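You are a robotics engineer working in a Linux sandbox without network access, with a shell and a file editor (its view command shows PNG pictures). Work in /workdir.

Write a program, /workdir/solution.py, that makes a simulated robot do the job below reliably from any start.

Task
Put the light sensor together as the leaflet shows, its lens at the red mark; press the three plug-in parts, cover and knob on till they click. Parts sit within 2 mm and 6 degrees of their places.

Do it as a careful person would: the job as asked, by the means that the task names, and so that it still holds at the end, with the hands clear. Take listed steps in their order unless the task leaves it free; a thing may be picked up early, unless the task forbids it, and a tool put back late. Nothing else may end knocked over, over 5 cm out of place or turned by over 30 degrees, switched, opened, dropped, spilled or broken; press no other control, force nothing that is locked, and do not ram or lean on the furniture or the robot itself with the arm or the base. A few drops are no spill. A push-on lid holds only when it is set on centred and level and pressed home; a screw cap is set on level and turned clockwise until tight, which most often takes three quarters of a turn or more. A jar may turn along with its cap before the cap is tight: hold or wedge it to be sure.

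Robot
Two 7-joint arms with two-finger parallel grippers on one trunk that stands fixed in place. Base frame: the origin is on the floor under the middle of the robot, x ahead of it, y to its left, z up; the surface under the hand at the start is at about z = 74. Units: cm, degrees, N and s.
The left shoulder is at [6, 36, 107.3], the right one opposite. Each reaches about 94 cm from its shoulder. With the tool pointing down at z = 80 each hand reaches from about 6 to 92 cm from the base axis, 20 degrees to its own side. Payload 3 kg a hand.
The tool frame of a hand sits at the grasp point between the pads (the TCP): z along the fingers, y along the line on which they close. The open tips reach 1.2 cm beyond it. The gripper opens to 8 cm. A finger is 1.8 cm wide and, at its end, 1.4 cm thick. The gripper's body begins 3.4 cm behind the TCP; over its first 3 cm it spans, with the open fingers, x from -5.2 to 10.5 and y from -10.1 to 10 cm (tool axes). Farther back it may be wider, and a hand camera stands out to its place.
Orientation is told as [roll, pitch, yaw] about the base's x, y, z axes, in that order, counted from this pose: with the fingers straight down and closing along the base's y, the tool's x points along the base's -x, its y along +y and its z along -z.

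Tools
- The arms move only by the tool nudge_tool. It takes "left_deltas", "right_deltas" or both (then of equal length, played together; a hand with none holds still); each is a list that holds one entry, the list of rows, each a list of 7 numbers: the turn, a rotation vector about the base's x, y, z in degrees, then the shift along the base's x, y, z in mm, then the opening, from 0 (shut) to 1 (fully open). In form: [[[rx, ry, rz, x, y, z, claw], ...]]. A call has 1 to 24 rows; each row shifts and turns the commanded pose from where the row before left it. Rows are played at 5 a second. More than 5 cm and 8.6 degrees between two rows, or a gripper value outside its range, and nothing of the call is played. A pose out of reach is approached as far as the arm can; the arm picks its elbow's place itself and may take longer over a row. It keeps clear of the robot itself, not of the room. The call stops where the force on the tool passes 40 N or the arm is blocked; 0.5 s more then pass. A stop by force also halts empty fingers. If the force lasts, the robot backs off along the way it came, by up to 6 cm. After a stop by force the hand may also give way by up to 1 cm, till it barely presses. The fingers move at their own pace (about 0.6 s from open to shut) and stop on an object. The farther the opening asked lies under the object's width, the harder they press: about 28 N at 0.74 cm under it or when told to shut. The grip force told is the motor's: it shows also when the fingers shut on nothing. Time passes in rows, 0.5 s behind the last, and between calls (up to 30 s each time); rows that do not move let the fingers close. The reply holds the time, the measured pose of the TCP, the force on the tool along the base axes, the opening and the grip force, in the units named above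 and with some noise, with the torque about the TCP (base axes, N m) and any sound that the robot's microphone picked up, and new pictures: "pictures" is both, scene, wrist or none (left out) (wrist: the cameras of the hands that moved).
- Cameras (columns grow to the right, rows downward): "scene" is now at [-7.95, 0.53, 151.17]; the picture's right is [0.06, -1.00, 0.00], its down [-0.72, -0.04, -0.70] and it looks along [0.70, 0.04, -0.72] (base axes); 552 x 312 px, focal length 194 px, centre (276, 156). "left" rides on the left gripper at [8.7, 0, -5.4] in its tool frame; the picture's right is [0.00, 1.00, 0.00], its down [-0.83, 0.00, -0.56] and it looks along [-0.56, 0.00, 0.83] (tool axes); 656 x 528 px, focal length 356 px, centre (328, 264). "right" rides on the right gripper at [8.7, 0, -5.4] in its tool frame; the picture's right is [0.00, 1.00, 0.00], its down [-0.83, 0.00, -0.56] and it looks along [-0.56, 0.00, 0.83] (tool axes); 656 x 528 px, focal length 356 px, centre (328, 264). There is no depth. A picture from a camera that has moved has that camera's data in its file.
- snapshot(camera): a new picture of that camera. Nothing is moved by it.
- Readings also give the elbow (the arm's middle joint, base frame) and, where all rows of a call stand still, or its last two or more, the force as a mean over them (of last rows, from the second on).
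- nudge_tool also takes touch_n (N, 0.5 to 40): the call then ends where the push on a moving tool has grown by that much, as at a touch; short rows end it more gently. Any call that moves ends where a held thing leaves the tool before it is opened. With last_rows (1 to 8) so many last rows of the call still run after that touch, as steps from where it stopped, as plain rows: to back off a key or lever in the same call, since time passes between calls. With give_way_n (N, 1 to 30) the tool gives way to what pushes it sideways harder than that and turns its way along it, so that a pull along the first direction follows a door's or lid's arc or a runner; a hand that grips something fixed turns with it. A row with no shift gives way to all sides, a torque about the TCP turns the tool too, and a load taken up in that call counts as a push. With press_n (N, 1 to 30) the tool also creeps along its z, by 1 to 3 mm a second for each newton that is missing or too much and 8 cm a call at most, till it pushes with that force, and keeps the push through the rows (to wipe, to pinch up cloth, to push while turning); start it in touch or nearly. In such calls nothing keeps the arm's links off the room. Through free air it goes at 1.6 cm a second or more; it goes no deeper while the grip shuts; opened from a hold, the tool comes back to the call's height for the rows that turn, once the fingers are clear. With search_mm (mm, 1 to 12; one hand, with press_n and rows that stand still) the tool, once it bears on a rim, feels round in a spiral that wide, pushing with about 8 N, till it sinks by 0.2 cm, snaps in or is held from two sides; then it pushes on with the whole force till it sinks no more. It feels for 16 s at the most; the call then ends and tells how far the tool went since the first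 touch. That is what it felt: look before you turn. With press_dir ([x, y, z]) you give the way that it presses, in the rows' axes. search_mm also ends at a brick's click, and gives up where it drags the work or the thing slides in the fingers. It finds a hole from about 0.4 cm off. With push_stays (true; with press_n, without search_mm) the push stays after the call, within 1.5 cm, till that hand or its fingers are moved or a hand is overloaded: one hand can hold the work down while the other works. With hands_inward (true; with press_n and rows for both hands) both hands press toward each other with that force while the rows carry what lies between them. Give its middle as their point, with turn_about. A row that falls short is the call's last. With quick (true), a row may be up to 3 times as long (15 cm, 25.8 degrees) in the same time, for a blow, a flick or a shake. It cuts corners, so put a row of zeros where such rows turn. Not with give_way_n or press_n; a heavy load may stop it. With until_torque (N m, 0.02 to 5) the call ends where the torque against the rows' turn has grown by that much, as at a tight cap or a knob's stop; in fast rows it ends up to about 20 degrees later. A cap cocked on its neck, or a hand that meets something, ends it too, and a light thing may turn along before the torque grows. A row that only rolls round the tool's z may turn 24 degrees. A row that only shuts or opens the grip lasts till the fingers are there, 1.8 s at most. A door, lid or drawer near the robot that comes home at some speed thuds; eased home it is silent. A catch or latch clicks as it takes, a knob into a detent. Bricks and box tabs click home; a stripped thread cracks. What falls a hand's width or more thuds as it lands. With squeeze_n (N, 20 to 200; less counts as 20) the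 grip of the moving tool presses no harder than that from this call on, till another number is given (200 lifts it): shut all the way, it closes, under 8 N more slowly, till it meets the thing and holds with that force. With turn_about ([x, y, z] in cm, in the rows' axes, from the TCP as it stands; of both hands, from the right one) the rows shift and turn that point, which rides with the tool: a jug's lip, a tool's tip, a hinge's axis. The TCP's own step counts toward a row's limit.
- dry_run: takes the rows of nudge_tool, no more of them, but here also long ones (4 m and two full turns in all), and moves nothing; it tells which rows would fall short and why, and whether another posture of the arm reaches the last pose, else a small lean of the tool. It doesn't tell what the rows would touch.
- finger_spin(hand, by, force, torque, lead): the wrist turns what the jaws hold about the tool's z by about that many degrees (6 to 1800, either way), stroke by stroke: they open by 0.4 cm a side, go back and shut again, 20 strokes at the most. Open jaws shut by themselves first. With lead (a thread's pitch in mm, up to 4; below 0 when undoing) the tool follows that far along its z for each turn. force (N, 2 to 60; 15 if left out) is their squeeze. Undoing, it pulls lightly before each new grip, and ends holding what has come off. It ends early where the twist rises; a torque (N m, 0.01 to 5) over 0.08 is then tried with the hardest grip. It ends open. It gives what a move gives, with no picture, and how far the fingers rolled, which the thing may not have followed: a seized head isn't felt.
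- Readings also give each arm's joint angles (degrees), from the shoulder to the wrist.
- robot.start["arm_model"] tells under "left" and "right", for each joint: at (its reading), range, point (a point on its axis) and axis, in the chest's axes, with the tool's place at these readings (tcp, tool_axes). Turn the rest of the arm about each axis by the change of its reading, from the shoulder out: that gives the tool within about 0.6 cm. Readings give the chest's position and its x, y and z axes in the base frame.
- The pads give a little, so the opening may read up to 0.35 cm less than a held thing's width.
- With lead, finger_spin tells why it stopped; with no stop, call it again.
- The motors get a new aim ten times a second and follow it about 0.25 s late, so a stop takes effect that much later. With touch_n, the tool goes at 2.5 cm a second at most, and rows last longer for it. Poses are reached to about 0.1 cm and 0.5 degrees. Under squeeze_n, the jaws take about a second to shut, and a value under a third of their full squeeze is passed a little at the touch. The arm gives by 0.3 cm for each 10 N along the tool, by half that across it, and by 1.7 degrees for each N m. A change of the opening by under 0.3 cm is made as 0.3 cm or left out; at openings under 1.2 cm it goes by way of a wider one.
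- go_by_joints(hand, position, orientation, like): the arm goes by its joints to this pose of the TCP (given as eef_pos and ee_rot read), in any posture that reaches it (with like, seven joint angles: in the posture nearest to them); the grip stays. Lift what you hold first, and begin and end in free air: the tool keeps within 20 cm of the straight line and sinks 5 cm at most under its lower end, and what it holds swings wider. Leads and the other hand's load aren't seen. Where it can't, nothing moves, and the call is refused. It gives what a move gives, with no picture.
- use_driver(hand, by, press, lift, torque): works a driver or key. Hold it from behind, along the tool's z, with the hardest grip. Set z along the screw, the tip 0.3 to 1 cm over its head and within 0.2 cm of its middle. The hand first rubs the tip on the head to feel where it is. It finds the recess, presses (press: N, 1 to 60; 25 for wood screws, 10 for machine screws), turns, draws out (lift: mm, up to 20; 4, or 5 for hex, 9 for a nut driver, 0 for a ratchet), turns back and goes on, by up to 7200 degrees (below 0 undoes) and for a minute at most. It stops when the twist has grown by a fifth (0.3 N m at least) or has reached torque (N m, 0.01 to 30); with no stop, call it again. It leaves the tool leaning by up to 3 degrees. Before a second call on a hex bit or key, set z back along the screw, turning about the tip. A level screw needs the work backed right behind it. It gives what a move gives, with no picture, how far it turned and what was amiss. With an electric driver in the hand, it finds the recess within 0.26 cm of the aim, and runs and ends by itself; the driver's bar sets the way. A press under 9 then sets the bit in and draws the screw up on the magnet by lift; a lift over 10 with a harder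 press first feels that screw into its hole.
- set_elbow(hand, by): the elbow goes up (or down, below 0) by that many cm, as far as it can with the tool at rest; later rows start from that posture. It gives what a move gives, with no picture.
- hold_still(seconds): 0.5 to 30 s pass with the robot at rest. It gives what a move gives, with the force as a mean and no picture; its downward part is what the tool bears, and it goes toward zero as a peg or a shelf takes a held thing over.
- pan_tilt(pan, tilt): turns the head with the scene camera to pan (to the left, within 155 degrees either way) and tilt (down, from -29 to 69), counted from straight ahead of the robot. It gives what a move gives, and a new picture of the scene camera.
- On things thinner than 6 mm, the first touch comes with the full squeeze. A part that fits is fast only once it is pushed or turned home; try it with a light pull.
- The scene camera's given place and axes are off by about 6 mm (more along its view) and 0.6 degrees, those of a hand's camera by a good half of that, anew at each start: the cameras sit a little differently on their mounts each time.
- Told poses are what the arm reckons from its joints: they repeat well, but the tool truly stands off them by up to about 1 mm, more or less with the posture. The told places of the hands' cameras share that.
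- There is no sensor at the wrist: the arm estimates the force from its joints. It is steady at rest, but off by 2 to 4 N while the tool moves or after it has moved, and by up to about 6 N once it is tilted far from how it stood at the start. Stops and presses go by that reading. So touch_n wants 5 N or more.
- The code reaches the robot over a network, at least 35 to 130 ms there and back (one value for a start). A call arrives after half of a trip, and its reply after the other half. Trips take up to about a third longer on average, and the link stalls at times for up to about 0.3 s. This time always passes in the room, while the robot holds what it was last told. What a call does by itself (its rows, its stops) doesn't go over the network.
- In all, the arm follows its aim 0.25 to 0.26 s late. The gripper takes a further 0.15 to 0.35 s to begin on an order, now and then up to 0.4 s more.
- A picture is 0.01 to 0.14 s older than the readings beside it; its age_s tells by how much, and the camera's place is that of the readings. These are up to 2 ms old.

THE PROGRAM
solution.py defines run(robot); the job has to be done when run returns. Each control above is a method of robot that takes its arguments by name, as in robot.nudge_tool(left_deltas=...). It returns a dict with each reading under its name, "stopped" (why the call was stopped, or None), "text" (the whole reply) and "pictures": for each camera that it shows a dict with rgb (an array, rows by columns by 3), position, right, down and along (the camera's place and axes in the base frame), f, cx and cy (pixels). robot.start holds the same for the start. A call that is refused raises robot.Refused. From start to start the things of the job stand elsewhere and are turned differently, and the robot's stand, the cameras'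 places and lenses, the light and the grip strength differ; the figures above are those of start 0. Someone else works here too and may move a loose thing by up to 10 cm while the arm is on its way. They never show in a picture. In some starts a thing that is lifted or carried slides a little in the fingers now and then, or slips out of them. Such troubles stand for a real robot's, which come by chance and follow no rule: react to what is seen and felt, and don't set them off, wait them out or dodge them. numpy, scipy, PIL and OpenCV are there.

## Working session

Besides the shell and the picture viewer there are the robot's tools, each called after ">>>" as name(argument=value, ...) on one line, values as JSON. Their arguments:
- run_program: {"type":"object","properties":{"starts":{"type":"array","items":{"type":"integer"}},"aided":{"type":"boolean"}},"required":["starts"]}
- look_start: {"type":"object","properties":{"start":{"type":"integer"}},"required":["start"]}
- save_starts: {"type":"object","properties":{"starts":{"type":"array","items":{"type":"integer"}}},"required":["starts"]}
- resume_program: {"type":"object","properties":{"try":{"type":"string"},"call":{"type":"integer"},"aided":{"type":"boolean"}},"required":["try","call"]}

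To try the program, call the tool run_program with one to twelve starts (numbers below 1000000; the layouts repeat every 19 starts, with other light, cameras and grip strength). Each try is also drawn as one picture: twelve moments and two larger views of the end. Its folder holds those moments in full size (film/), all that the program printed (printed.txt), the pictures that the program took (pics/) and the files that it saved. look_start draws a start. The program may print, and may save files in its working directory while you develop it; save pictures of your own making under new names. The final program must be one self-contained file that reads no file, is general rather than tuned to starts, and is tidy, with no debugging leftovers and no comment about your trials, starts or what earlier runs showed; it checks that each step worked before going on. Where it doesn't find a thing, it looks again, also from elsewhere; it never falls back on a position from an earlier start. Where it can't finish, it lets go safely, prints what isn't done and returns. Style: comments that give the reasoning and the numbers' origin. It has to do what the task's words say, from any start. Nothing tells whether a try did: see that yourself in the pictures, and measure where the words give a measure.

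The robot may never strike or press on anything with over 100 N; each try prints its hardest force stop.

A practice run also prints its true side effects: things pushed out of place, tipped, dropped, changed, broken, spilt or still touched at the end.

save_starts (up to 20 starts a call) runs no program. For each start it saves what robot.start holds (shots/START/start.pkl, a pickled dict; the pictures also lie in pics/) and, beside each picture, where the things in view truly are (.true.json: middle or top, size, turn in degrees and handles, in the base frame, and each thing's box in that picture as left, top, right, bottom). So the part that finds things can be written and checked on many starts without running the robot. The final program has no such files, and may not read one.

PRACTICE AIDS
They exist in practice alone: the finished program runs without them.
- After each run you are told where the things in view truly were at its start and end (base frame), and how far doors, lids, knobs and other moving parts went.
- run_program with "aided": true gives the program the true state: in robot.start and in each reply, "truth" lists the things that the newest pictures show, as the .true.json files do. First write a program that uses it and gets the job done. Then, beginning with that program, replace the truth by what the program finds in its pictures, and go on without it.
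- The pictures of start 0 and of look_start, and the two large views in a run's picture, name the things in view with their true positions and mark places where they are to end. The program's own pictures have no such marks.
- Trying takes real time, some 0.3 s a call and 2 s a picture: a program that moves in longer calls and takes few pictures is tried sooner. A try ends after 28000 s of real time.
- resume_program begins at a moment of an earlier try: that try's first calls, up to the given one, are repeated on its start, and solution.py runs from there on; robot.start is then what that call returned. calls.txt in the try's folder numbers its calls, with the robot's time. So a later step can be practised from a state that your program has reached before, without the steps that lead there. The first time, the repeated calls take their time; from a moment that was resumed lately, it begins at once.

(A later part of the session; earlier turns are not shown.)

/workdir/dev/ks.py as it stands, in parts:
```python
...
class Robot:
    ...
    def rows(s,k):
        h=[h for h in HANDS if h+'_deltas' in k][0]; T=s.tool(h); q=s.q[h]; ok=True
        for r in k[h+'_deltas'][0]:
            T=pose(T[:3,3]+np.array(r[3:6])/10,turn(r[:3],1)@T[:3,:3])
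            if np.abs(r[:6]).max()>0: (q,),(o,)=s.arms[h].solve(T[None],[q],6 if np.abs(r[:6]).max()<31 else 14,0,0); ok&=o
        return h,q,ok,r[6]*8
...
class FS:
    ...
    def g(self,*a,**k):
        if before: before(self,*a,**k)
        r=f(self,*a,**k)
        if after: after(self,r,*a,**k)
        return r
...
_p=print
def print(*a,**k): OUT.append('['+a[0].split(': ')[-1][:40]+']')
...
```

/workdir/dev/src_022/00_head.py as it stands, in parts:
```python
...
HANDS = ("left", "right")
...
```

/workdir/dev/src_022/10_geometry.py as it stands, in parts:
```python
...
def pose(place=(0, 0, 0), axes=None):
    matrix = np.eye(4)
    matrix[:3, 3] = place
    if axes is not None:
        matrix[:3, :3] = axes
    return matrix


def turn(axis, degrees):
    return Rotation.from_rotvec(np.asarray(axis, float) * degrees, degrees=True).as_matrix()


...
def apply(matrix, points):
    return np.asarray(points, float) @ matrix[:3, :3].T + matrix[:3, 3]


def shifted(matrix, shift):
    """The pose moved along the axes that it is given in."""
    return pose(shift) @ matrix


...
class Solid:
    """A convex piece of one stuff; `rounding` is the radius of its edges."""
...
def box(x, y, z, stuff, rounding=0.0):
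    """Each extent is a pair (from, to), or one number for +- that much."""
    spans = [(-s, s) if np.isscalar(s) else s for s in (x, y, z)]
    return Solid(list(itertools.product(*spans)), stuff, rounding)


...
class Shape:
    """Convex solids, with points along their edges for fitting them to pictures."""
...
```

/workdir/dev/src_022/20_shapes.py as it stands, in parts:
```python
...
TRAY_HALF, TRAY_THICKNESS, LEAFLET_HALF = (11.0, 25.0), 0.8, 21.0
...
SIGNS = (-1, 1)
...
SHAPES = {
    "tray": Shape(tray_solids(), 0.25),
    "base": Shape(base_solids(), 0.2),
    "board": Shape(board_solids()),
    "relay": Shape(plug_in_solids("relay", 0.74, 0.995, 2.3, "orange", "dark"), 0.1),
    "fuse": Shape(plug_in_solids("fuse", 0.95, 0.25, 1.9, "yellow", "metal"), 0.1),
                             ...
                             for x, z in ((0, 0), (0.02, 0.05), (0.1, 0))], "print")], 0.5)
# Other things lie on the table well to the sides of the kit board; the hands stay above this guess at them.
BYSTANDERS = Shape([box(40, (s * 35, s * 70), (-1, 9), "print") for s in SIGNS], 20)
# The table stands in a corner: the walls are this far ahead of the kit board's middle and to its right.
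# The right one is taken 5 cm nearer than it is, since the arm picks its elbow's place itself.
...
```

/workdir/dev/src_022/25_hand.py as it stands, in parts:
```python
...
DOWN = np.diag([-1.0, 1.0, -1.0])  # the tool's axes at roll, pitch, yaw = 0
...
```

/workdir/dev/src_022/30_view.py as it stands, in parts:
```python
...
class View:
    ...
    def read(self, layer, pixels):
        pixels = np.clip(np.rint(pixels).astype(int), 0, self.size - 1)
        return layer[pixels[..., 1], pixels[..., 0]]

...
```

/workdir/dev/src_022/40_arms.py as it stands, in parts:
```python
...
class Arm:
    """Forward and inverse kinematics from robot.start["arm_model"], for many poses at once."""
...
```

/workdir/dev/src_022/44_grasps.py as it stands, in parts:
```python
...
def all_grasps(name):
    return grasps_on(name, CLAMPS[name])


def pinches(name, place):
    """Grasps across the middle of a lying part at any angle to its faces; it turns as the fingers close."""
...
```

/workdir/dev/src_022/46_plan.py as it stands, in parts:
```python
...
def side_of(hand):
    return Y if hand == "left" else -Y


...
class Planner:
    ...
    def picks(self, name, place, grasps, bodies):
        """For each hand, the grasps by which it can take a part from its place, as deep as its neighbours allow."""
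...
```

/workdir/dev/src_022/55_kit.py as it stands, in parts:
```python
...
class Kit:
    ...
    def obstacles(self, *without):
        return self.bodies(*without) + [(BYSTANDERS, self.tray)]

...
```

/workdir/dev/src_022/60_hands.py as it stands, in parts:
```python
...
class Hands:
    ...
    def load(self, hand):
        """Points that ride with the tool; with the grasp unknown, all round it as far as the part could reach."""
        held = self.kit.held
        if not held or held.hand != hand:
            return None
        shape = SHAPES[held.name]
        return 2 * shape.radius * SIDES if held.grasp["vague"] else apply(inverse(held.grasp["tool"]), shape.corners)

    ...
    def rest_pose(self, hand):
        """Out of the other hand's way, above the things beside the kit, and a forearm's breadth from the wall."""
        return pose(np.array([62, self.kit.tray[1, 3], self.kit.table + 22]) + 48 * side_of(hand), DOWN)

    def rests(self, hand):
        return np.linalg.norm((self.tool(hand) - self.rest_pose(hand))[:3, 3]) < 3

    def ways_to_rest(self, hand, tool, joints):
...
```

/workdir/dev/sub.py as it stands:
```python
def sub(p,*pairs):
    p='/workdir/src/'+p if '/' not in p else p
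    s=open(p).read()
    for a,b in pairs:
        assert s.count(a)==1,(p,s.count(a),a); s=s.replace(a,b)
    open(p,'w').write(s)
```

View /workdir/dev/o_last.png

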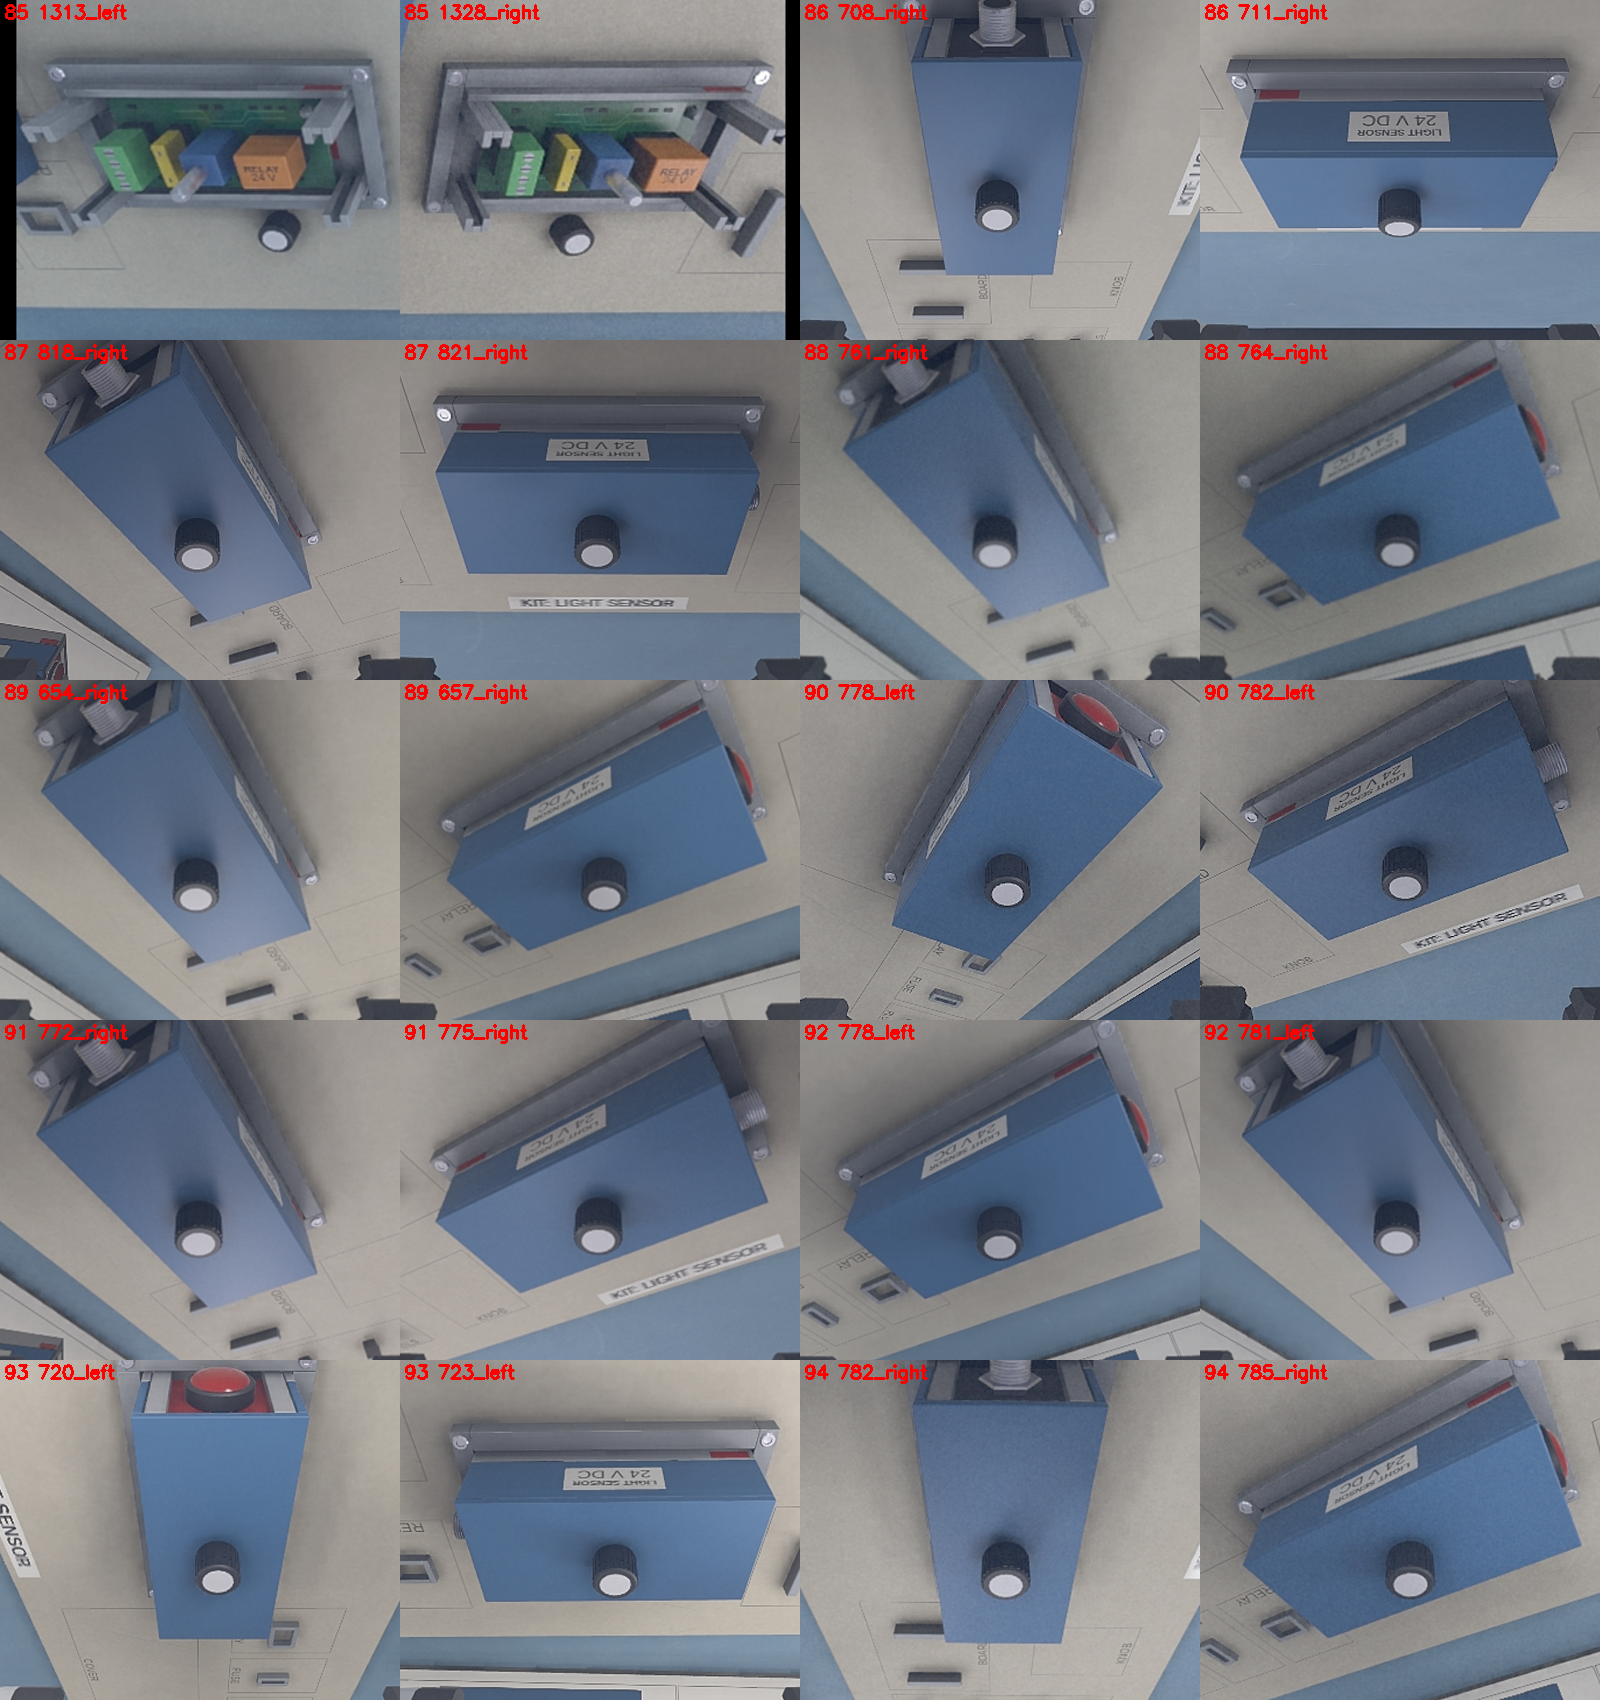

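View /workdir/dev/o.png

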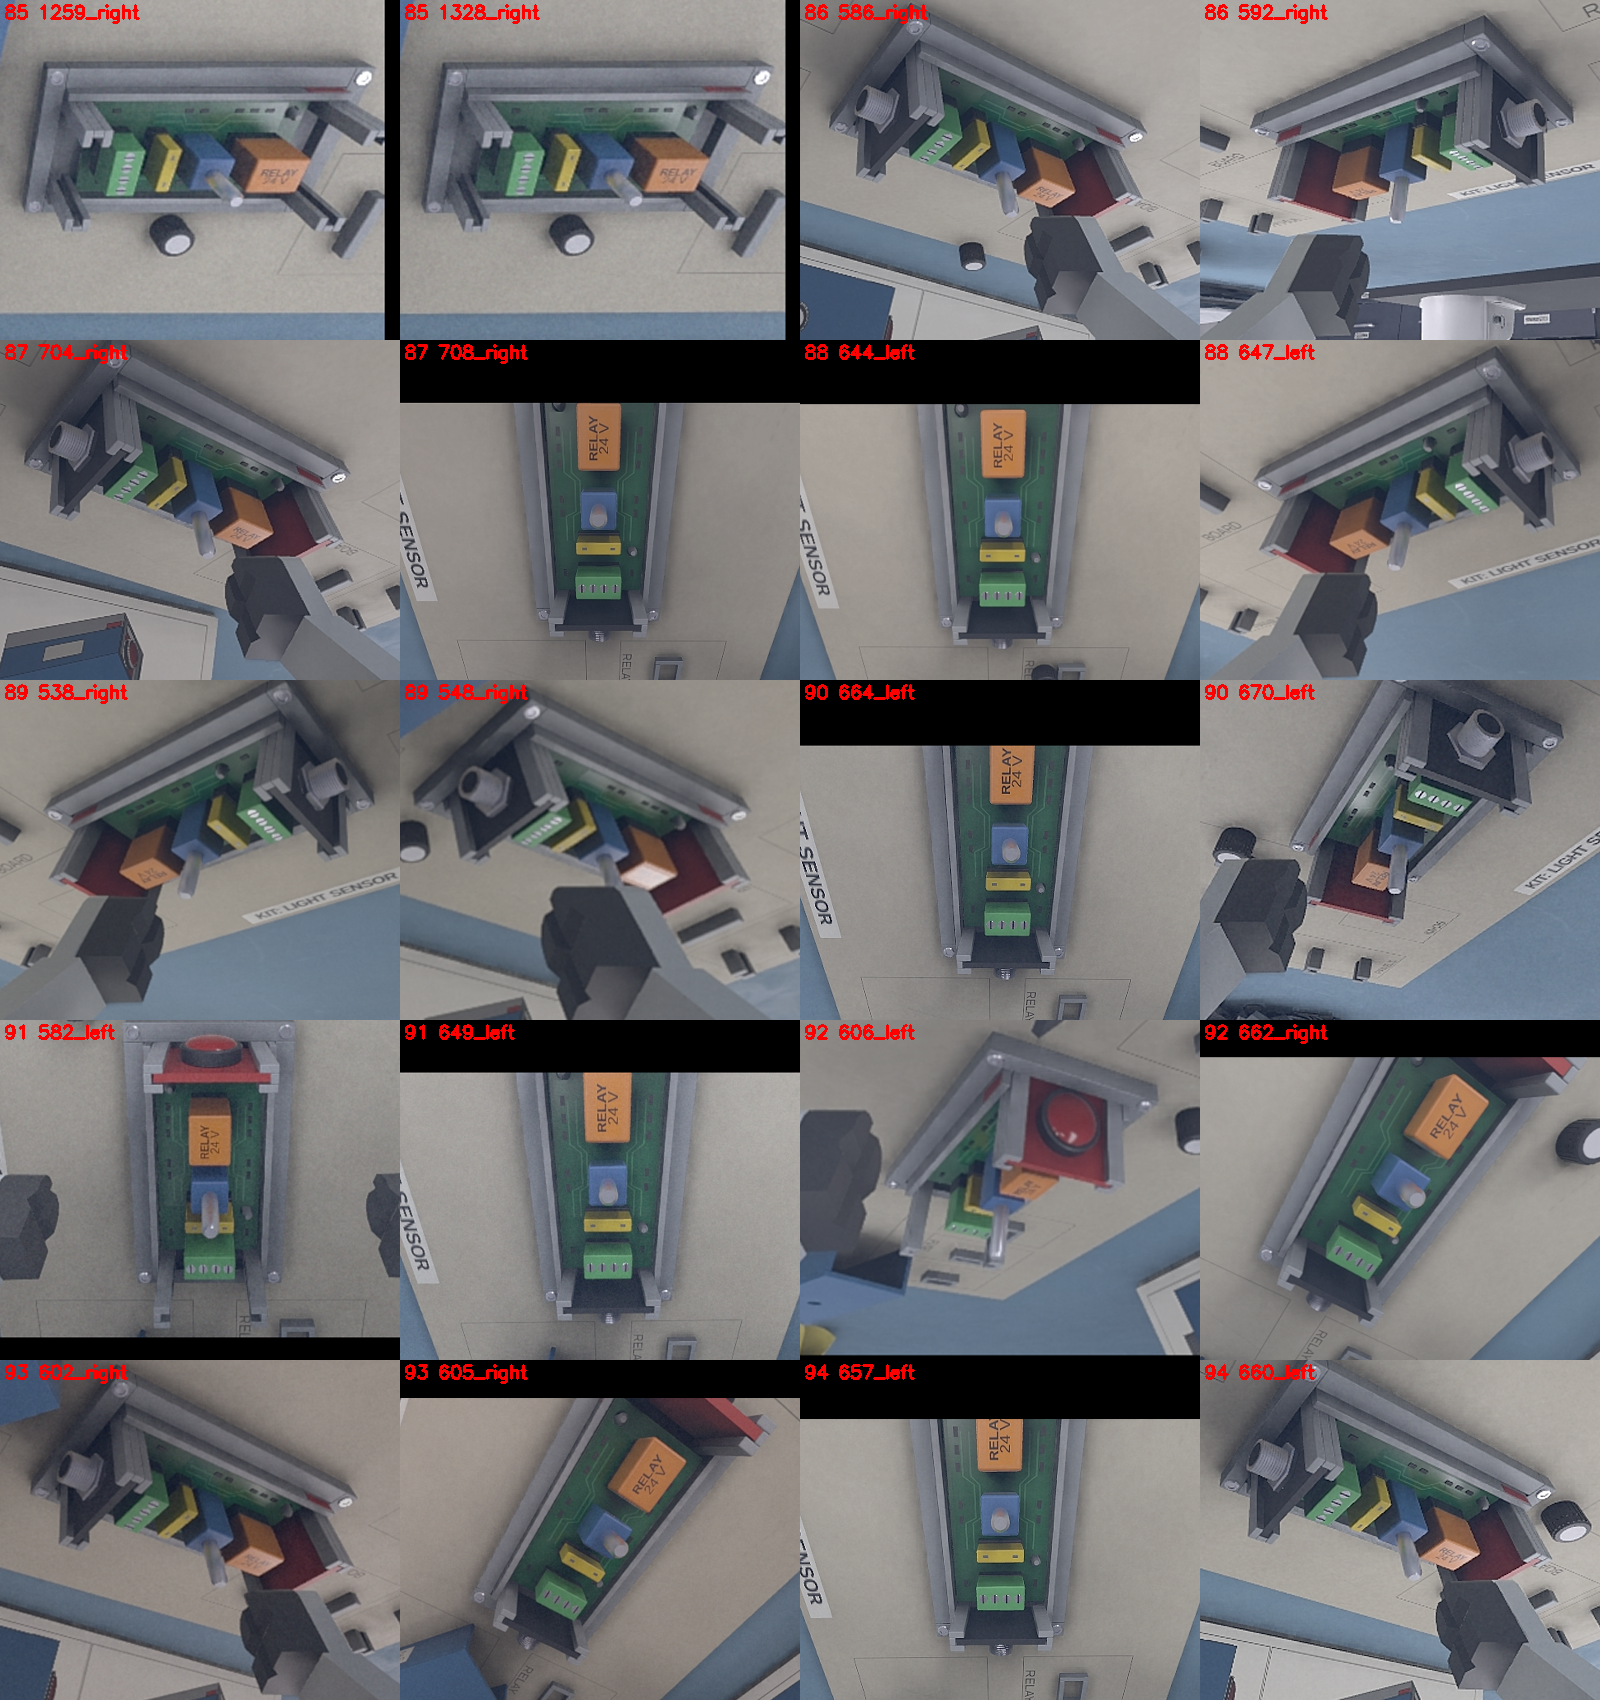

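```bash
cd /workdir && cat dev/ks.py; cat dev/t2.py | head -50; nproc
```

```text
# kinematic stand-in for the robot: tests planning and paths with perfect sight
exec(open('/workdir/dev/lib.py').read())
import copy
verbose='v' in sys.argv
class Robot:
    class Refused(Exception): pass
    def __init__(s,st):
        s.start=st; s.arms={h:Arm(st,h) for h in HANDS}; s.q={h:np.array(st[h+'_joint angles']) for h in HANDS}; s.n=Counter()
        for a in s.arms.values(): a.low-=1; a.high+=1; a.low[3]=28; a.low[5]=-33
        s.open=dict.fromkeys(HANDS,8.); s.width=dict.fromkeys(HANDS,0); s.worst=9; s.wall=99
    def tool(s,h): return s.arms[h].forward(s.q[h])[0][0]
    def reading(s,**k):
        r=dict(stopped=None,text='',**k)
        for h in HANDS:
            T=s.tool(h); r.update({h+'_eef_pos':T[:3,3],h+'_ee_rot':Rotation.from_matrix(T[:3,:3]@DOWN).as_euler('xyz',degrees=True),h+'_joint angles':s.q[h],h+'_grip_width':s.open[h],h+'_force':[0,0,0]})
        return r
    def rows(s,k):
        h=[h for h in HANDS if h+'_deltas' in k][0]; T=s.tool(h); q=s.q[h]; ok=True
        for r in k[h+'_deltas'][0]:
            T=pose(T[:3,3]+np.array(r[3:6])/10,turn(r[:3],1)@T[:3,:3])
            if np.abs(r[:6]).max()>0: (q,),(o,)=s.arms[h].solve(T[None],[q],6 if np.abs(r[:6]).max()<31 else 14,0,0); ok&=o
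        return h,q,ok,r[6]*8
    def nudge_tool(s,**k):
        h,s.q[h],ok,o=s.rows(k); s.open[h]=max(o,s.width[h]-.1) if o==0 else o; s.n['nudge']+=1; s.n['rows']+=len(k[h+'_deltas'][0]); s.n['pics']+='pictures' in k
        if not ok: s.n['SHORT']+=1
        (a,ra),(b,rb)=[s.arms[h].balls(s.q[h]) for h in HANDS]; s.worst=min(s.worst,(np.linalg.norm(a[0][:,None]-b[0],axis=-1)-ra-ra[:,None]).min())
        s.wall=min(s.wall,(s.arms['right'].balls(s.q['right'])[0][0][:,1]-rb+74.5-T[1,3]).min())
        return s.reading()
    def set_elbow(s,hand,by): s.n['ELBOW']+=1; return s.reading()
    def dry_run(s,**k): return dict(text='' if s.rows(k)[2] else 'fall short')
    def go_by_joints(s,hand,position,orientation,like):
        if np.linalg.norm(s.tool(hand)[:3,3]-position)>4: s.n['FARJOINT']+=1
        s.q[hand]=np.array(like); s.n['joints']+=1; return s.reading()
class FS:
    def polish(s,p,*a): return s.settle(p)
    def by_edges(s,p,*a): return s.settle(p[0])
    sights=[]
    def settle(s,place,*a,**k): return Fit(TRUE.get(s.n,place) if False else s.place(place),50,50,1)
def search(s,name,views,expected=False):
    f=FS(); f.n=name; f.place=lambda p:(s.places[name] if name in s.places else W.tool(s.held.hand)@inverse(s.held.grasp['tool'])); return f
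TRUE={}
Kit.see=lambda s,r,h:None; Kit.search=search; Kit.has_gone=lambda *a:False; Kit.has_shifted=lambda *a:False; Kit.refit=lambda *a:True
Kit.measure_hold=lambda s,n,g,v:g.copy(); Kit.calibrate=lambda s,v:setattr(s,'calibrated',True); View=lambda *a:None
Rig.push=lambda s,h,w:True
def wrap(cls,name,before=None,after=None):
    f=getattr(cls,name)
    def g(self,*a,**k):
        if before: before(self,*a,**k)
        r=f(self,*a,**k)
        if after: after(self,r,*a,**k)
        return r
    setattr(cls,name,g)
wrap(Assembler,'close_on',before=lambda s,h,n,p,g:s.rig.robot.width.update({h:g['width']}))
def fall(s,r):
    n=s.last; P=s.kit.places[n]; k=np.abs(P[2,:3]).argmax()
    if n in PANELS or n=='fuse': k=1
    up=P[:3,k]*np.sign(P[2,k]+1e-9)
    if not (n=='socket panel' and P[2,1]>0):
        P=turned_about(P,s.kit.middle(n),Rotation.align_vectors([Z],[up])[0].as_matrix())
    c=apply(P,SHAPES[n].corners); s.kit.places[n]=shifted(P,-Z*(c[:,2]-ground(s.kit.tray,c)).min())
wrap(Assembler,'put_down',before=lambda s:(setattr(s,'last',s.kit.held.name),OUT.append('down')),after=fall)
def gd(name,g): return f"{'xyz'[np.abs(g['clamp'][:3,1]).argmax()]}{g['width']:.1f}c{grip_cost(name,np.array([g]))[0][0]:.2f}g{g['gap']:.2f}"
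wrap(Planner,'route',after=lambda s,r,name,holds,b:len(holds)==2 and OUT.append('--' if r is None else f"{r.cost:.1f}{'' if r.meeting is None else 'H'}"+(f"({r.hand[0]} {gd(name,r.grasp)}>{gd(name,r.final)} s{r.final['short']:.1f})" if verbose else '')))
wrap(Assembler,'pick',before=lambda s,n,h,g:OUT.append(('pinch ' if g['vague'] else '')+n[:3]) if g['vague'] or n!=s.cur else None)
wrap(Assembler,'install',before=lambda s,n:(setattr(s,'cur',n),OUT.append('|'+n[:2].upper())))
_p=print
def print(*a,**k): OUT.append('['+a[0].split(': ')[-1][:40]+']')
for s in [int(a) for a in sys.argv[1:] if a!='v'] or STARTS:
    t0=time.time(); st,T,B,L,pl=pickle.load(open('/workdir/dev/worlds.pkl','rb'))[s]; OUT=[]; R=Robot(st); k=Kit(T); k.base,k.leaflet,k.places=B,L,pl
    rig=Rig(R); rig.now=R.reading(); W=Assembler(rig,k); done=list(itertools.takewhile(W.install,SEATS)); W.stand_clear()
    _p(s,'OK' if len(done)==8 else 'FAIL',' '.join(OUT)[:900],dict(R.n),f'{R.worst:.0f} wall{R.wall:.0f} {time.time()-t0:.0f}s',flush=True)


# ---- development logging
import pickle, time, traceback
np.set_printoptions(precision=2, suppress=True, linewidth=200)
LOG = open('log.txt', 'w'); DBG = dict(rig=None, n=0, pics=0, kit=None, t0=time.process_time()); SHOTS = []
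def say(*a):
    print(f"{DBG['n']:3d}", *a, file=LOG, flush=True)
def tw(T): return np.r_[T[:3, 3], Rotation.from_matrix(T[:3, :3]).as_rotvec(degrees=True)]
def wrap(cls, name, before=None, after=None):
    f = getattr(cls, name)
    def g(self, *a, **k):
        if before: before(self, *a, **k)
        r = f(self, *a, **k)
        if after: after(self, r, *a, **k)
        return r
    setattr(cls, name, g)
def _call(self, r, control, **k):
    DBG['n'] += 1; DBG['rig'] = self; n = self.now; DBG['F'] = max(DBG.get('F', 0), n['left_force'][2], n['right_force'][2])
    snd = [l for l in n['text'].split('\n') if 'heard' in l or 'short' in l]
    if snd or (r and 'as much as was asked' not in r): say('  CALL', control, (r or '')[:150], str(snd)[:200])
wrap(Rig, 'call', after=_call)
wrap(Rig, 'probe', before=lambda s, h, sh, f, step=0: DBG.update(p0=s.tool(h)), after=lambda s, r, h, sh, f, step=0: say(f'  probe {h} {np.linalg.norm(sh):.2f} F{f} left {r:.2f} drift', np.cross((s.tool(h) - DBG['p0'])[:3, 3], unit(sh)), 'stop' if s.now['stopped'] else '', s.now[h + '_force']))
wrap(Rig, 'push', before=lambda s, h, w: DBG.update(p0=s.tool(h)), after=lambda s, r, h, w: say(f'  push {h} way {w:.2f} {r} moved', (s.tool(h) - DBG['p0'])[:3, 3], 'maxF', DBG.pop('F', 0), s.now[h + '_force']))
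def _reach(s, r, h, p):
    DBG['n'] += 1
    if not r: say('  NOREACH', h, tw(p[-1]), s.joints(h))
wrap(Rig, 'in_reach', after=_reach)
wrap(Rig, 'grip', after=lambda s, r, h, o: say(f'  grip {h} {o:.2f} -> {s.opening(h)} {s.now[h + "_grip_force"]}N') if o == 0 else None)
def _see(self, v, reading, hand):
    DBG['pics'] += 1; v.number = DBG['n']
    SHOTS.append(dict(n=DBG['n'], hand=hand, jpg=cv2.imencode('.jpg', reading['pictures'][hand]['rgb'][..., ::-1], [1, 95])[1], pic={k: x for k, x in reading['pictures'][hand].items() if k != 'rgb'},
                      reading={k: x for k, x in reading.items() if k not in ('pictures', 'text')}, mount=v.mount, slack=v.slack, white=v.white, places=dict(self.places), seated=list(self.seated),
                      held=self.held and (self.held.name, self.held.hand, self.held.grasp.copy()), tray=self.tray, base=self.base, leaflet=self.leaflet))
wrap(Kit, 'see', after=_see)
def _settle(self, r, *a, **k): DBG['fit'] = r
wrap(Search, 'settle', after=_settle)
def _alikes(self, r, *a): DBG['alikes'] = ' '.join(f'{f.colour:.2f}/{f.outline:.2f}/{f.merit() / (abs(r[0].merit()) + 1e-6):.2f}' for f in r[:2])
wrap(Search, 'look_alikes', after=_alikes)
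def fs(): f = DBG['fit']; return f'fit {f.gain:.1f}/{f.colour:.2f}/{f.outline:.2f}'
TN = {'cover':'sensor cover','board':'circuit board','plug':'terminal plug','fuse':'blade fuse','knob':'trimmer knob'}
def true(name):
    for t in DBG['rig'].now.get('truth') or []:
        if t['name'] == TN.get(name, name): return t
def where(kit, name):
    if name not in kit.places: return None
    t = true(name); m = kit.middle(name)
    return f"{m} t{tilts(kit.places[name] @ pose(axes=DOWN)):.0f}" + (f" (err {m - t['centre']} t{t.get('tilt', 0):.0f})" if t and 'centre' in t else '')
wrap(Kit, 'find', after=lambda s, r, name, views: say('find', name, where(s, name), DBG.pop('alikes', '')))
wrap(Kit, 'refit', after=lambda s, r, name, views: say('refit', name, r, where(s, name), DBG.pop('alikes', ''), np.array(s.miss(name)) if s.miss(name)[0] < 1 else ''))
2
```

```bash
cd /workdir && python - <<'E'
s=open('dev/ks.py').read()
s=s.replace("""        for r in k[h+'_deltas'][0]:
            T=pose(T[:3,3]+np.array(r[3:6])/10,turn(r[:3],1)@T[:3,:3])
""","""        for r in k[h+'_deltas'][0]:
            T=pose(T[:3,3]+np.array(r[3:6])/10,turn(r[:3],1)@T[:3,:3])
            if real and W.kit.held and W.kit.held.hand==h and np.abs(r[:6]).max()>0: CARRY.append(np.r_[T[:3,3]-W.kit.tray[:3,3],np.linalg.norm(r[3:6])/10])
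""").replace("def rows(s,k):","def rows(s,k,real=False):").replace("h,s.q[h],ok,o=s.rows(k);","h,s.q[h],ok,o=s.rows(k,True);")
s=s.replace("s.q[hand]=np.array(like);","""
        if W.kit.held and W.kit.held.hand==hand: s.n['LOADED']+=1; OUT.append('LJ'+str(np.round(s.q[hand]).astype(int))+str(np.round(like).astype(int)) if verbose else 'LJ')
        s.q[hand]=np.array(like);""".lstrip())
s=s.replace("TRUE={}","TRUE={}; CARRY=[]")
s+="""
C=np.array(CARRY); far=np.abs(C[:,1])>27
_p('loaded rows',len(C),'far',far.sum(),'cm',C[:,3].sum().round(),'far',C[far,3].sum().round(),'x range',C[:,0].min(),C[:,0].max(),'high',(C[:,2]>14).sum())
"""
open('dev/ks.py','w').write(s)
E
(python dev/ks.py 0 1 2 3 4 5 6 7 8 9 > /tmp/a.txt &  python dev/ks.py 10 11 12 13 14 15 16 17 18 > /tmp/b.txt; wait); cat /tmp/a.txt /tmp/b.txt | sed "s/'nudge.*'pics': [0-9]*,//"
```

```text
Traceback (most recent call last):
  File "/workdir/dev/ks.py", line 71, in <module>
    t0=time.time(); st,T,B,L,pl=pickle.load(open('/workdir/dev/worlds.pkl','rb'))[s]; OUT=[]; R=Robot(st); k=Kit(T); k.base,k.leaflet,k.places=B,L,pl
                                ~~~~~~~~~~~~~~~~~~~~~~~~~~~~~~~~~~~~~~~~~~~~~~~~~^^^
KeyError: 0
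Traceback (most recent call last):
  File "/workdir/dev/ks.py", line 71, in <module>
    t0=time.time(); st,T,B,L,pl=pickle.load(open('/workdir/dev/worlds.pkl','rb'))[s]; OUT=[]; R=Robot(st); k=Kit(T); k.base,k.leaflet,k.places=B,L,pl
                                ~~~~~~~~~~~~~~~~~~~~~~~~~~~~~~~~~~~~~~~~~~~~~~~~~^^^
KeyError: 10
```

```bash
cd /workdir && cat > dev/ksall.sh <<'E'
#!/bin/bash
cd /workdir
read -r A B < <(python -c "
import pickle;k=list(pickle.load(open('dev/worlds.pkl','rb')));print(','.join(map(str,k[::2])),','.join(map(str,k[1::2])))")
export OMP_NUM_THREADS=1 OPENBLAS_NUM_THREADS=1
python dev/ks.py ${A//,/ } "$@" > /tmp/a.txt 2>&1 &
python dev/ks.py ${B//,/ } "$@" > /tmp/b.txt 2>&1; wait
cat /tmp/a.txt /tmp/b.txt | sed "s/'nudge.*'pics': [0-9]*,//"
E
chmod +x dev/ksall.sh; time dev/ksall.sh
```

```text
19 OK |BO 0.3 [in its place] |RE 1.7H [in its place, with a click] |FU 3.8H [in its place, with a click] |PL 2.3H [in its place, with a click] |LE 2.9H [in its place] |SO 1.8H [in its place] |CO 0.3 [in its place, with a click] |KN 0.6 [in its place, with a click] { 'joints': 8} 9 wall12 39s
21 OK |BO 0.3 [in its place] |RE -- down 2.0H LJ [in its place, with a click] |FU -- down 3.6H [in its place, with a click] |PL 2.2H [in its place, with a click] |LE 2.5H [in its place] |SO 1.2 [in its place] |CO 0.2 [in its place, with a click] |KN 0.5 [in its place, with a click] { 'joints': 14, 'LOADED': 1} 9 wall17 44s
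23 OK |BO 0.3 [in its place] |RE -- down 1.8H [in its place, with a click] |FU 5.2H [in its place, with a click] |PL 2.2H [in its place, with a click] |LE 1.7 [in its place] |SO -- down 1.8H [in its place] |CO 0.3 [in its place, with a click] |KN 0.5 [in its place, with a click] { 'joints': 13} 9 wall6 49s
25 OK |BO 0.3 [in its place] |RE 2.0H [in its place, with a click] |FU 4.2H [in its place, with a click] |PL 2.1H [in its place, with a click] |LE 2.7H [in its place] |SO -- pinch soc down 1.8H LJ [in its place] |CO 0.2 [in its place, with a click] |KN 3.7H [in its place, with a click] { 'joints': 13, 'LOADED': 1} 9 wall5 85s
27 OK |BO 0.3 [in its place] |RE -- down 2.0H [in its place, with a click] |FU 3.6H [in its place, with a click] |PL 2.2H [in its place, with a click] |LE 2.8H [in its place] |SO 1.8H LJ [in its place] |CO 0.3 [in its place, with a click] |KN 0.5 [in its place, with a click] { 'joints': 14, 'LOADED': 1} 9 wall7 55s
29 OK |BO 0.3 [in its place] |RE 1.7H [in its place, with a click] |FU -- pinch fus down 3.6H [in its place, with a click] |PL 2.3H [in its place, with a click] |LE 2.7H [in its place] |SO 1.1 [in its place] |CO 0.3 [in its place, with a click] |KN 0.5 [in its place, with a click] { 'joints': 11} 9 wall16 44s
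31 OK |BO 0.3 [in its place] |RE 1.7H [in its place, with a click] |FU 3.6H [in its place, with a click] |PL -- pinch plu down 2.0H [in its place, with a click] |LE 2.6H [in its place] |SO 0.5 [in its place] |CO 0.3 [in its place, with a click] |KN 0.6 [in its place, with a click] { 'joints': 12} 9 wall10 44s
33 OK |BO 0.4 [in its place] |RE -- down 1.8H [in its place, with a click] |FU -- down 3.5H [in its place, with a click] |PL 3.8H [in its place, with a click] |LE 2.7H [in its place] |SO 1.1 [in its place] |CO 0.3 [in its place, with a click] |KN 0.5 [in its place, with a click] { 'joints': 11} 9 wall6 45s
35 OK |BO 0.3 [in its place] |RE 2.1H [in its place, with a click] |FU -- down 3.6H [in its place, with a click] |PL -- pinch plu down 2.1H [in its place, with a click] |LE 2.5H [in its place] |SO 2.9H [in its place] |CO 0.3 [in its place, with a click] |KN 0.5 [in its place, with a click] { 'joints': 14} 9 wall12 53s
37 OK |BO 0.3 [in its place] |RE 1.8H [in its place, with a click] |FU 5.4H [in its place, with a click] |PL 2.4H [in its place, with a click] |LE 2.5H [in its place] |SO 1.9H [in its place] |CO 0.3 [in its place, with a click] |KN 0.5 [in its place, with a click] { 'joints': 13} 9 wall14 36s
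loaded rows 5025 far 110 cm 3837.0 far 227.0 x range -16.674307209430182 14.440199143718772 high 134
20 OK |BO 0.3 [in its place] |RE 1.7H [in its place, with a click] |FU 3.8H [in its place, with a click] |PL 2.1H [in its place, with a click] |LE 2.6H [in its place] |SO 1.3 [in its place] |CO 0.4 [in its place, with a click] |KN 0.5 [in its place, with a click] { 'joints': 7} 9 wall15 45s
22 OK |BO 0.3 [in its place] |RE 1.8H [in its place, with a click] |FU soc down -- pinch fus down 3.6H [in its place, with a click] |PL 2.6H [in its place, with a click] |LE 2.7H [in its place] |SO 2.0H LJ [in its place] |CO 0.3 [in its place, with a click] |KN 0.5 [in its place, with a click] { 'joints': 13, 'LOADED': 1} 9 wall16 53s
24 OK |BO 0.3 [in its place] |RE 2.1H [in its place, with a click] |FU -- pinch fus down 3.6H [in its place, with a click] |PL 1.9H [in its place, with a click] |LE 0.8 [in its place] |SO 0.5 [in its place] |CO 0.3 [in its place, with a click] |KN 0.5 [in its place, with a click] { 'joints': 13} 9 wall8 31s
26 OK |BO 0.3 [in its place] |RE -- down 2.0H [in its place, with a click] |FU 4.4H [in its place, with a click] |PL 2.1H [in its place, with a click] |LE 0.9 [in its place] |SO 1.2 [in its place] |CO 0.3 [in its place, with a click] |KN 0.5 [in its place, with a click] { 'joints': 11} 9 wall5 39s
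28 OK |BO 0.3 [in its place] |RE 3.5H [in its place, with a click] |FU 3.7H [in its place, with a click] |PL 2.1H [in its place, with a click] |LE 4.1H LJ [in its place] |SO 1.3 [in its place] |CO 0.3 [in its place, with a click] |KN 0.5 [in its place, with a click] { 'joints': 9, 'LOADED': 1} 9 wall20 35s
30 OK |BO 0.3 [in its place] |RE -- down 1.7H [in its place, with a click] |FU 3.6H [in its place, with a click] |PL 2.7H [the right arm can't reach there] 2.9H [the right arm can't reach there] 5.5H down 2.2H [in its place, with a click] |LE 5.1H LJ [in its place] |SO 2.9H [in its place] |CO 0.3 [in its place, with a click] |KN 0.5 [in its place, with a click] { 'joints': 12, 'LOADED': 1} 9 wall13 56s
32 OK |BO 0.3 [in its place] |RE 2.6H [in its place, with a click] |FU 4.0H [in its place, with a click] |PL 2.1H [in its place, with a click] |LE 0.8 [in its place] |SO 1.8H [in its place] |CO 0.3 [in its place, with a click] |KN 0.8 [in its place, with a click] { 'joints': 8} 9 wall13 32s
34 OK |BO 0.3 [in its place] |RE -- down 1.8H [in its place, with a click] |FU -- down 3.7H [in its place, with a click] |PL 3.9H [in its place, with a click] |LE 4.1H LJ [in its place] |SO 1.8H LJ [in its place] |CO 0.2 [in its place, with a click] |KN 0.5 [in its place, with a click] { 'joints': 13, 'LOADED': 2} 9 wall7 59s
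36 OK |BO 0.3 [in its place] |RE 2.5H [in its place, with a click] |FU 3.6H [in its place, with a click] |PL -- pinch plu down 2.1H [in its place, with a click] |LE 2.8H [in its place] |SO 1.3 [in its place] |CO 0.2 [in its place, with a click] |KN 0.5 [in its place, with a click] { 'joints': 15} 9 wall7 48s
loaded rows 4381 far 124 cm 3323.0 far 230.0 x range -17.073133712349673 13.188022968591369 high 142
real	8m15.480s
user	14m0.634s
sys	0m39.245s
```

```bash
cd /workdir && python - <<'E'
exec(open('/workdir/dev/sub.py').read())
sub('60_hands.py',('''        """Out of the other hand's way, above the things beside the kit, and a forearm's breadth from the wall."""
''','''        """Out of the other hand's way, above the things beside the kit, and a forearm's breadth from the wall.

        A loaded hand stays over the bare table before the kit, where a part that falls is easily had again."""
        if self.load(hand) is not None:
            return pose(self.kit.tray[:3, 3] + (-TRAY_HALF[0] - 7, 0, 17) + 15 * side_of(hand), DOWN)
'''))
sub('20_shapes.py',('''# Other things lie on the table well to the sides of the kit board; the hands stay above this guess at them.
BYSTANDERS = Shape([box(40, (s * 35, s * 70), (-1, 9), "print") for s in SIGNS], 20)
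''','''# Heaps of cloth lie on the table well to the sides of the kit board; the hands stay above this guess at them.
BYSTANDERS = Shape([Solid([(x, s * y, z) for x in (-40, 40) for y, z in ((35, -1), (40, 9), (70, 9), (70, -1))],
                          "print") for s in SIGNS], 20)
'''))
E
cat dev/lib.py | head -20; dev/mk.sh; sed -i 's/^def print(\*a,\*\*k): OUT.append/def print(*a,**k): "in its place" in a[0] or OUT.append/' dev/ks.py; time dev/ksall.sh
```

```text
import sys,glob,time,pickle,os; sys.path.insert(0,'/workdir/dev')
for f in sorted(glob.glob('/workdir/src/*.py')): exec(compile(open(f).read(),f,'exec'))
from data import *
from sheet import sheet
np.set_printoptions(precision=3,suppress=True,linewidth=200)
def mkview(p):
    v=View({**p['reading'],'pictures':{p['cam']:p}},p['cam']); v.tag=p['tag']; v.raw=p['rgb']; v.reading=p['reading']
    return v
def truth(log):
    t={}
    for p in log:
        for x in p['reading'].get('truth',[]): t[x['name']]=x
    return t
def overlay(v,bodies,centre=None,w=656,h=528,k=1,blinds=None,gamma=.7,rad=1.):
    u=v.centre if centre is None else v.project(np.array([centre]))[0]; M=np.array([[-k,0,k*u[0]+w/2],[0,-k,k*u[1]+h/2]])
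    im=cv2.warpAffine(v.raw,M,(w,h),flags=cv2.INTER_CUBIC)[...,::-1]; im=(255*(im/255.)**gamma).astype('u1')
    if blinds is None: blinds=np.full(v.size[::-1],1e4)
    for sh,T in bodies:
        P,_,o=v.edges(sh,T,blinds)
        for p,s in zip(v.pixels(P)@M[:,:2].T+M[:,2],o): cv2.circle(im,tuple((p*8).astype(int)),int(8*rad),(255,0,255) if s else (0,255,255),-1,cv2.LINE_AA,3)
Still running in the background as job /tmp/bash_jobs.1000/b20e289d0a5f (pid 9174).
```

```bash
tail -22 /tmp/bash_jobs.1000/b20e289d0a5f/stdout; cat /tmp/bash_jobs.1000/b20e289d0a5f/stderr
```

```text
        for p,s in zip(v.pixels(P)@M[:,:2].T+M[:,2],o): cv2.circle(im,tuple((p*8).astype(int)),int(8*rad),(255,0,255) if s else (0,255,255),-1,cv2.LINE_AA,3)
19 OK |BO 0.3 |RE 1.7H |FU 3.8H |PL 2.3H |LE 2.9H |SO 1.8H |CO 0.3 |KN 0.6 { 'joints': 8} 9 wall12 56s
21 OK |BO 0.3 |RE -- down 2.0H |FU -- down 3.6H |PL 2.2H |LE 2.5H |SO 1.2 |CO 0.2 |KN 0.5 { 'joints': 15} 9 wall17 66s
23 OK |BO 0.3 |RE -- down 1.8H |FU 5.2H |PL 2.2H |LE 1.7 |SO -- down 1.8H |CO 0.3 |KN 0.5 { 'joints': 13} 9 wall6 82s
25 OK |BO 0.3 |RE 2.0H |FU 4.2H |PL 2.1H |LE 2.7H |SO -- pinch soc down 1.8H LJ |CO 0.2 |KN 3.7H { 'joints': 13, 'LOADED': 1} 9 wall5 117s
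27 OK |BO 0.3 |RE -- down 2.0H |FU 3.6H |PL 2.2H |LE 2.8H |SO 1.8H LJ |CO 0.3 |KN 0.5 { 'joints': 14, 'LOADED': 1} 9 wall7 54s
29 OK |BO 0.3 |RE 1.7H |FU -- pinch fus down 3.6H |PL 2.3H |LE 2.7H |SO 1.1 |CO 0.3 |KN 0.5 { 'joints': 11} 9 wall16 50s
31 OK |BO 0.3 |RE 1.7H |FU 3.6H |PL -- pinch plu down 2.0H |LE 2.6H |SO 0.5 |CO 0.3 |KN 0.6 { 'joints': 12} 9 wall10 52s
33 OK |BO 0.4 |RE -- down 1.8H |FU -- down 3.5H |PL 3.8H |LE 2.7H |SO 1.1 |CO 0.3 |KN 0.5 { 'joints': 11} 9 wall6 45s
35 OK |BO 0.3 |RE 2.1H |FU -- down 3.6H |PL -- pinch plu down 2.1H |LE 2.5H |SO 2.9H |CO 0.3 |KN 0.5 { 'joints': 14} 9 wall12 60s
37 OK |BO 0.3 |RE 1.8H |FU 5.4H |PL 2.4H |LE 2.5H |SO 1.9H |CO 0.3 |KN 0.5 { 'joints': 13} 9 wall14 44s
loaded rows 4992 far 0 cm 3538.0 far 0.0 x range -18.0 14.440199143718758 high 78
20 OK |BO 0.3 |RE 1.7H |FU 3.8H |PL 2.1H |LE 2.6H |SO 1.3 |CO 0.4 |KN 0.5 { 'joints': 7} 9 wall15 53s
22 OK |BO 0.3 |RE 1.8H |FU soc down -- pinch fus down 3.6H |PL 2.6H |LE 2.7H |SO 2.0H LJ |CO 0.3 |KN 0.5 { 'joints': 13, 'LOADED': 1} 9 wall16 70s
24 OK |BO 0.3 |RE 2.1H |FU -- pinch fus down 3.6H |PL 1.9H |LE 0.8 |SO 0.5 |CO 0.3 |KN 0.5 { 'joints': 14} 9 wall8 53s
26 OK |BO 0.3 |RE -- down 2.0H |FU 4.4H |PL 2.1H |LE 0.9 |SO 1.2 |CO 0.3 |KN 0.5 { 'joints': 11} 9 wall5 50s
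28 OK |BO 0.3 |RE 3.5H |FU 3.7H |PL 2.1H |LE 4.1H LJ |SO 1.3 |CO 0.3 |KN 0.5 { 'joints': 9, 'LOADED': 1} 9 wall20 45s
30 OK |BO 0.3 |RE -- down 1.7H |FU 3.6H |PL 2.7H [the right arm can't reach there] 2.9H [the right arm can't reach there] 5.5H down 2.2H |LE 4.2H |SO 2.9H |CO 0.3 |KN 0.5 { 'joints': 10} 9 wall14 56s
32 OK |BO 0.3 |RE 2.6H |FU 4.0H |PL 2.1H |LE 0.8 |SO 1.8H |CO 0.3 |KN 0.8 { 'joints': 6} 9 wall13 42s
34 OK |BO 0.3 |RE -- down 1.8H |FU -- down 3.7H |PL 3.9H |LE 4.1H LJ |SO 1.8H LJ |CO 0.2 |KN 0.5 { 'joints': 12, 'LOADED': 2} 9 wall7 64s
36 OK |BO 0.3 |RE 2.5H |FU 3.6H |PL -- pinch plu down 2.1H |LE 2.8H |SO 1.3 |CO 0.2 |KN 0.5 { 'joints': 15} 9 wall7 51s
loaded rows 4328 far 0 cm 3032.0 far 0.0 x range -18.000000000000007 13.188022968591369 high 68

real	10m29.938s
user	17m23.377s
sys	0m45.527s
```

```bash
cd /workdir && python - <<'E'
exec(open('/workdir/dev/sub.py').read())
sub('60_hands.py',('''        if self.load(hand) is not None:
            return pose(self.kit.tray[:3, 3] + (-TRAY_HALF[0] - 7, 0, 17) + 15 * side_of(hand), DOWN)
        return pose(np.array([62, self.kit.tray[1, 3], self.kit.table + 22]) + 48 * side_of(hand), DOWN)
''','''        ahead, aside = (62, 48) if self.load(hand) is None else (self.kit.tray[0, 3] - TRAY_HALF[0] - 7, 15)
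        return pose(np.array([ahead, self.kit.tray[1, 3], self.kit.table + 22]) + aside * side_of(hand), DOWN)
'''))
E
dev/mk.sh
cat > /tmp/b.py <<'E'
exec(open('/workdir/dev/lib.py').read())
st,T,B,L,pl=pickle.load(open('/workdir/dev/worlds.pkl','rb'))[28]
k=Kit(T); k.base,k.leaflet,k.places=B,L,dict(pl); P=Planner(k,{h:Arm(st,h) for h in HANDS})
n='lens panel'
for y in (33.3,35,-33.3):
  for yaw in (0,45,92):
    pl=pose([65.2,T[1,3]+y,0],turn(Z,yaw)@turn(X,-90)); pl=shifted(pl,np.r_[(np.array([65.2,T[1,3]+y,0])-apply(pl,SHAPES[n].middle))[:2],k.table-apply(pl,SHAPES[n].corners)[:,2].min()])
    k.places[n]=pl
    h=P.picks(n,pl,all_grasps(n),k.obstacles(n)); p=P.picks(n,pl,pinches(n,pl),k.obstacles(n))
    print(y,yaw,{a:(len(g),round(g['cost'].min(),2) if len(g) else None) for a,g in h.items()},{a:(len(g),round(g['cost'].min(),2) if len(g) else None) for a,g in p.items()},flush=True)
E
python /tmp/b.py | sed 's/np.float64//g'; python dev/ks.py 28 34 v | grep -o "LJ[^]]*][^]]*]\|^[0-9]* OK\|FAIL"
```

```text
33.3 0 {'left': (86, (0.58)), 'right': (0, None)} {'left': (242, (0.35)), 'right': (0, None)}
33.3 45 {'left': (0, None), 'right': (0, None)} {'left': (249, (0.38)), 'right': (0, None)}
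33.3 92 {'left': (85, (0.68)), 'right': (0, None)} {'left': (252, (0.35)), 'right': (0, None)}
35 0 {'left': (63, (0.65)), 'right': (0, None)} {'left': (6, (1.52)), 'right': (0, None)}
35 45 {'left': (0, None), 'right': (0, None)} {'left': (7, (1.53)), 'right': (0, None)}
35 92 {'left': (59, (0.76)), 'right': (0, None)} {'left': (6, (1.52)), 'right': (0, None)}
-33.3 0 {'left': (0, None), 'right': (110, (0.58))} {'left': (15, (2.08)), 'right': (286, (0.37))}
-33.3 45 {'left': (0, None), 'right': (0, None)} {'left': (16, (2.21)), 'right': (296, (0.37))}
-33.3 92 {'left': (0, None), 'right': (101, (0.67))} {'left': (18, (2.0)), 'right': (290, (0.37))}
28 OK
LJ[ 71  -3 -50 139  -4  43  23][  7  -2  13 139   1  43  20]
34 OK
LJ[ 59  -3 -38 139  -2  43  22][  7  -2  14 139   1  43  20]
LJ[ 18   3  11 133  -1  44  30][ 54   3 -25 133   2  44  28]
```

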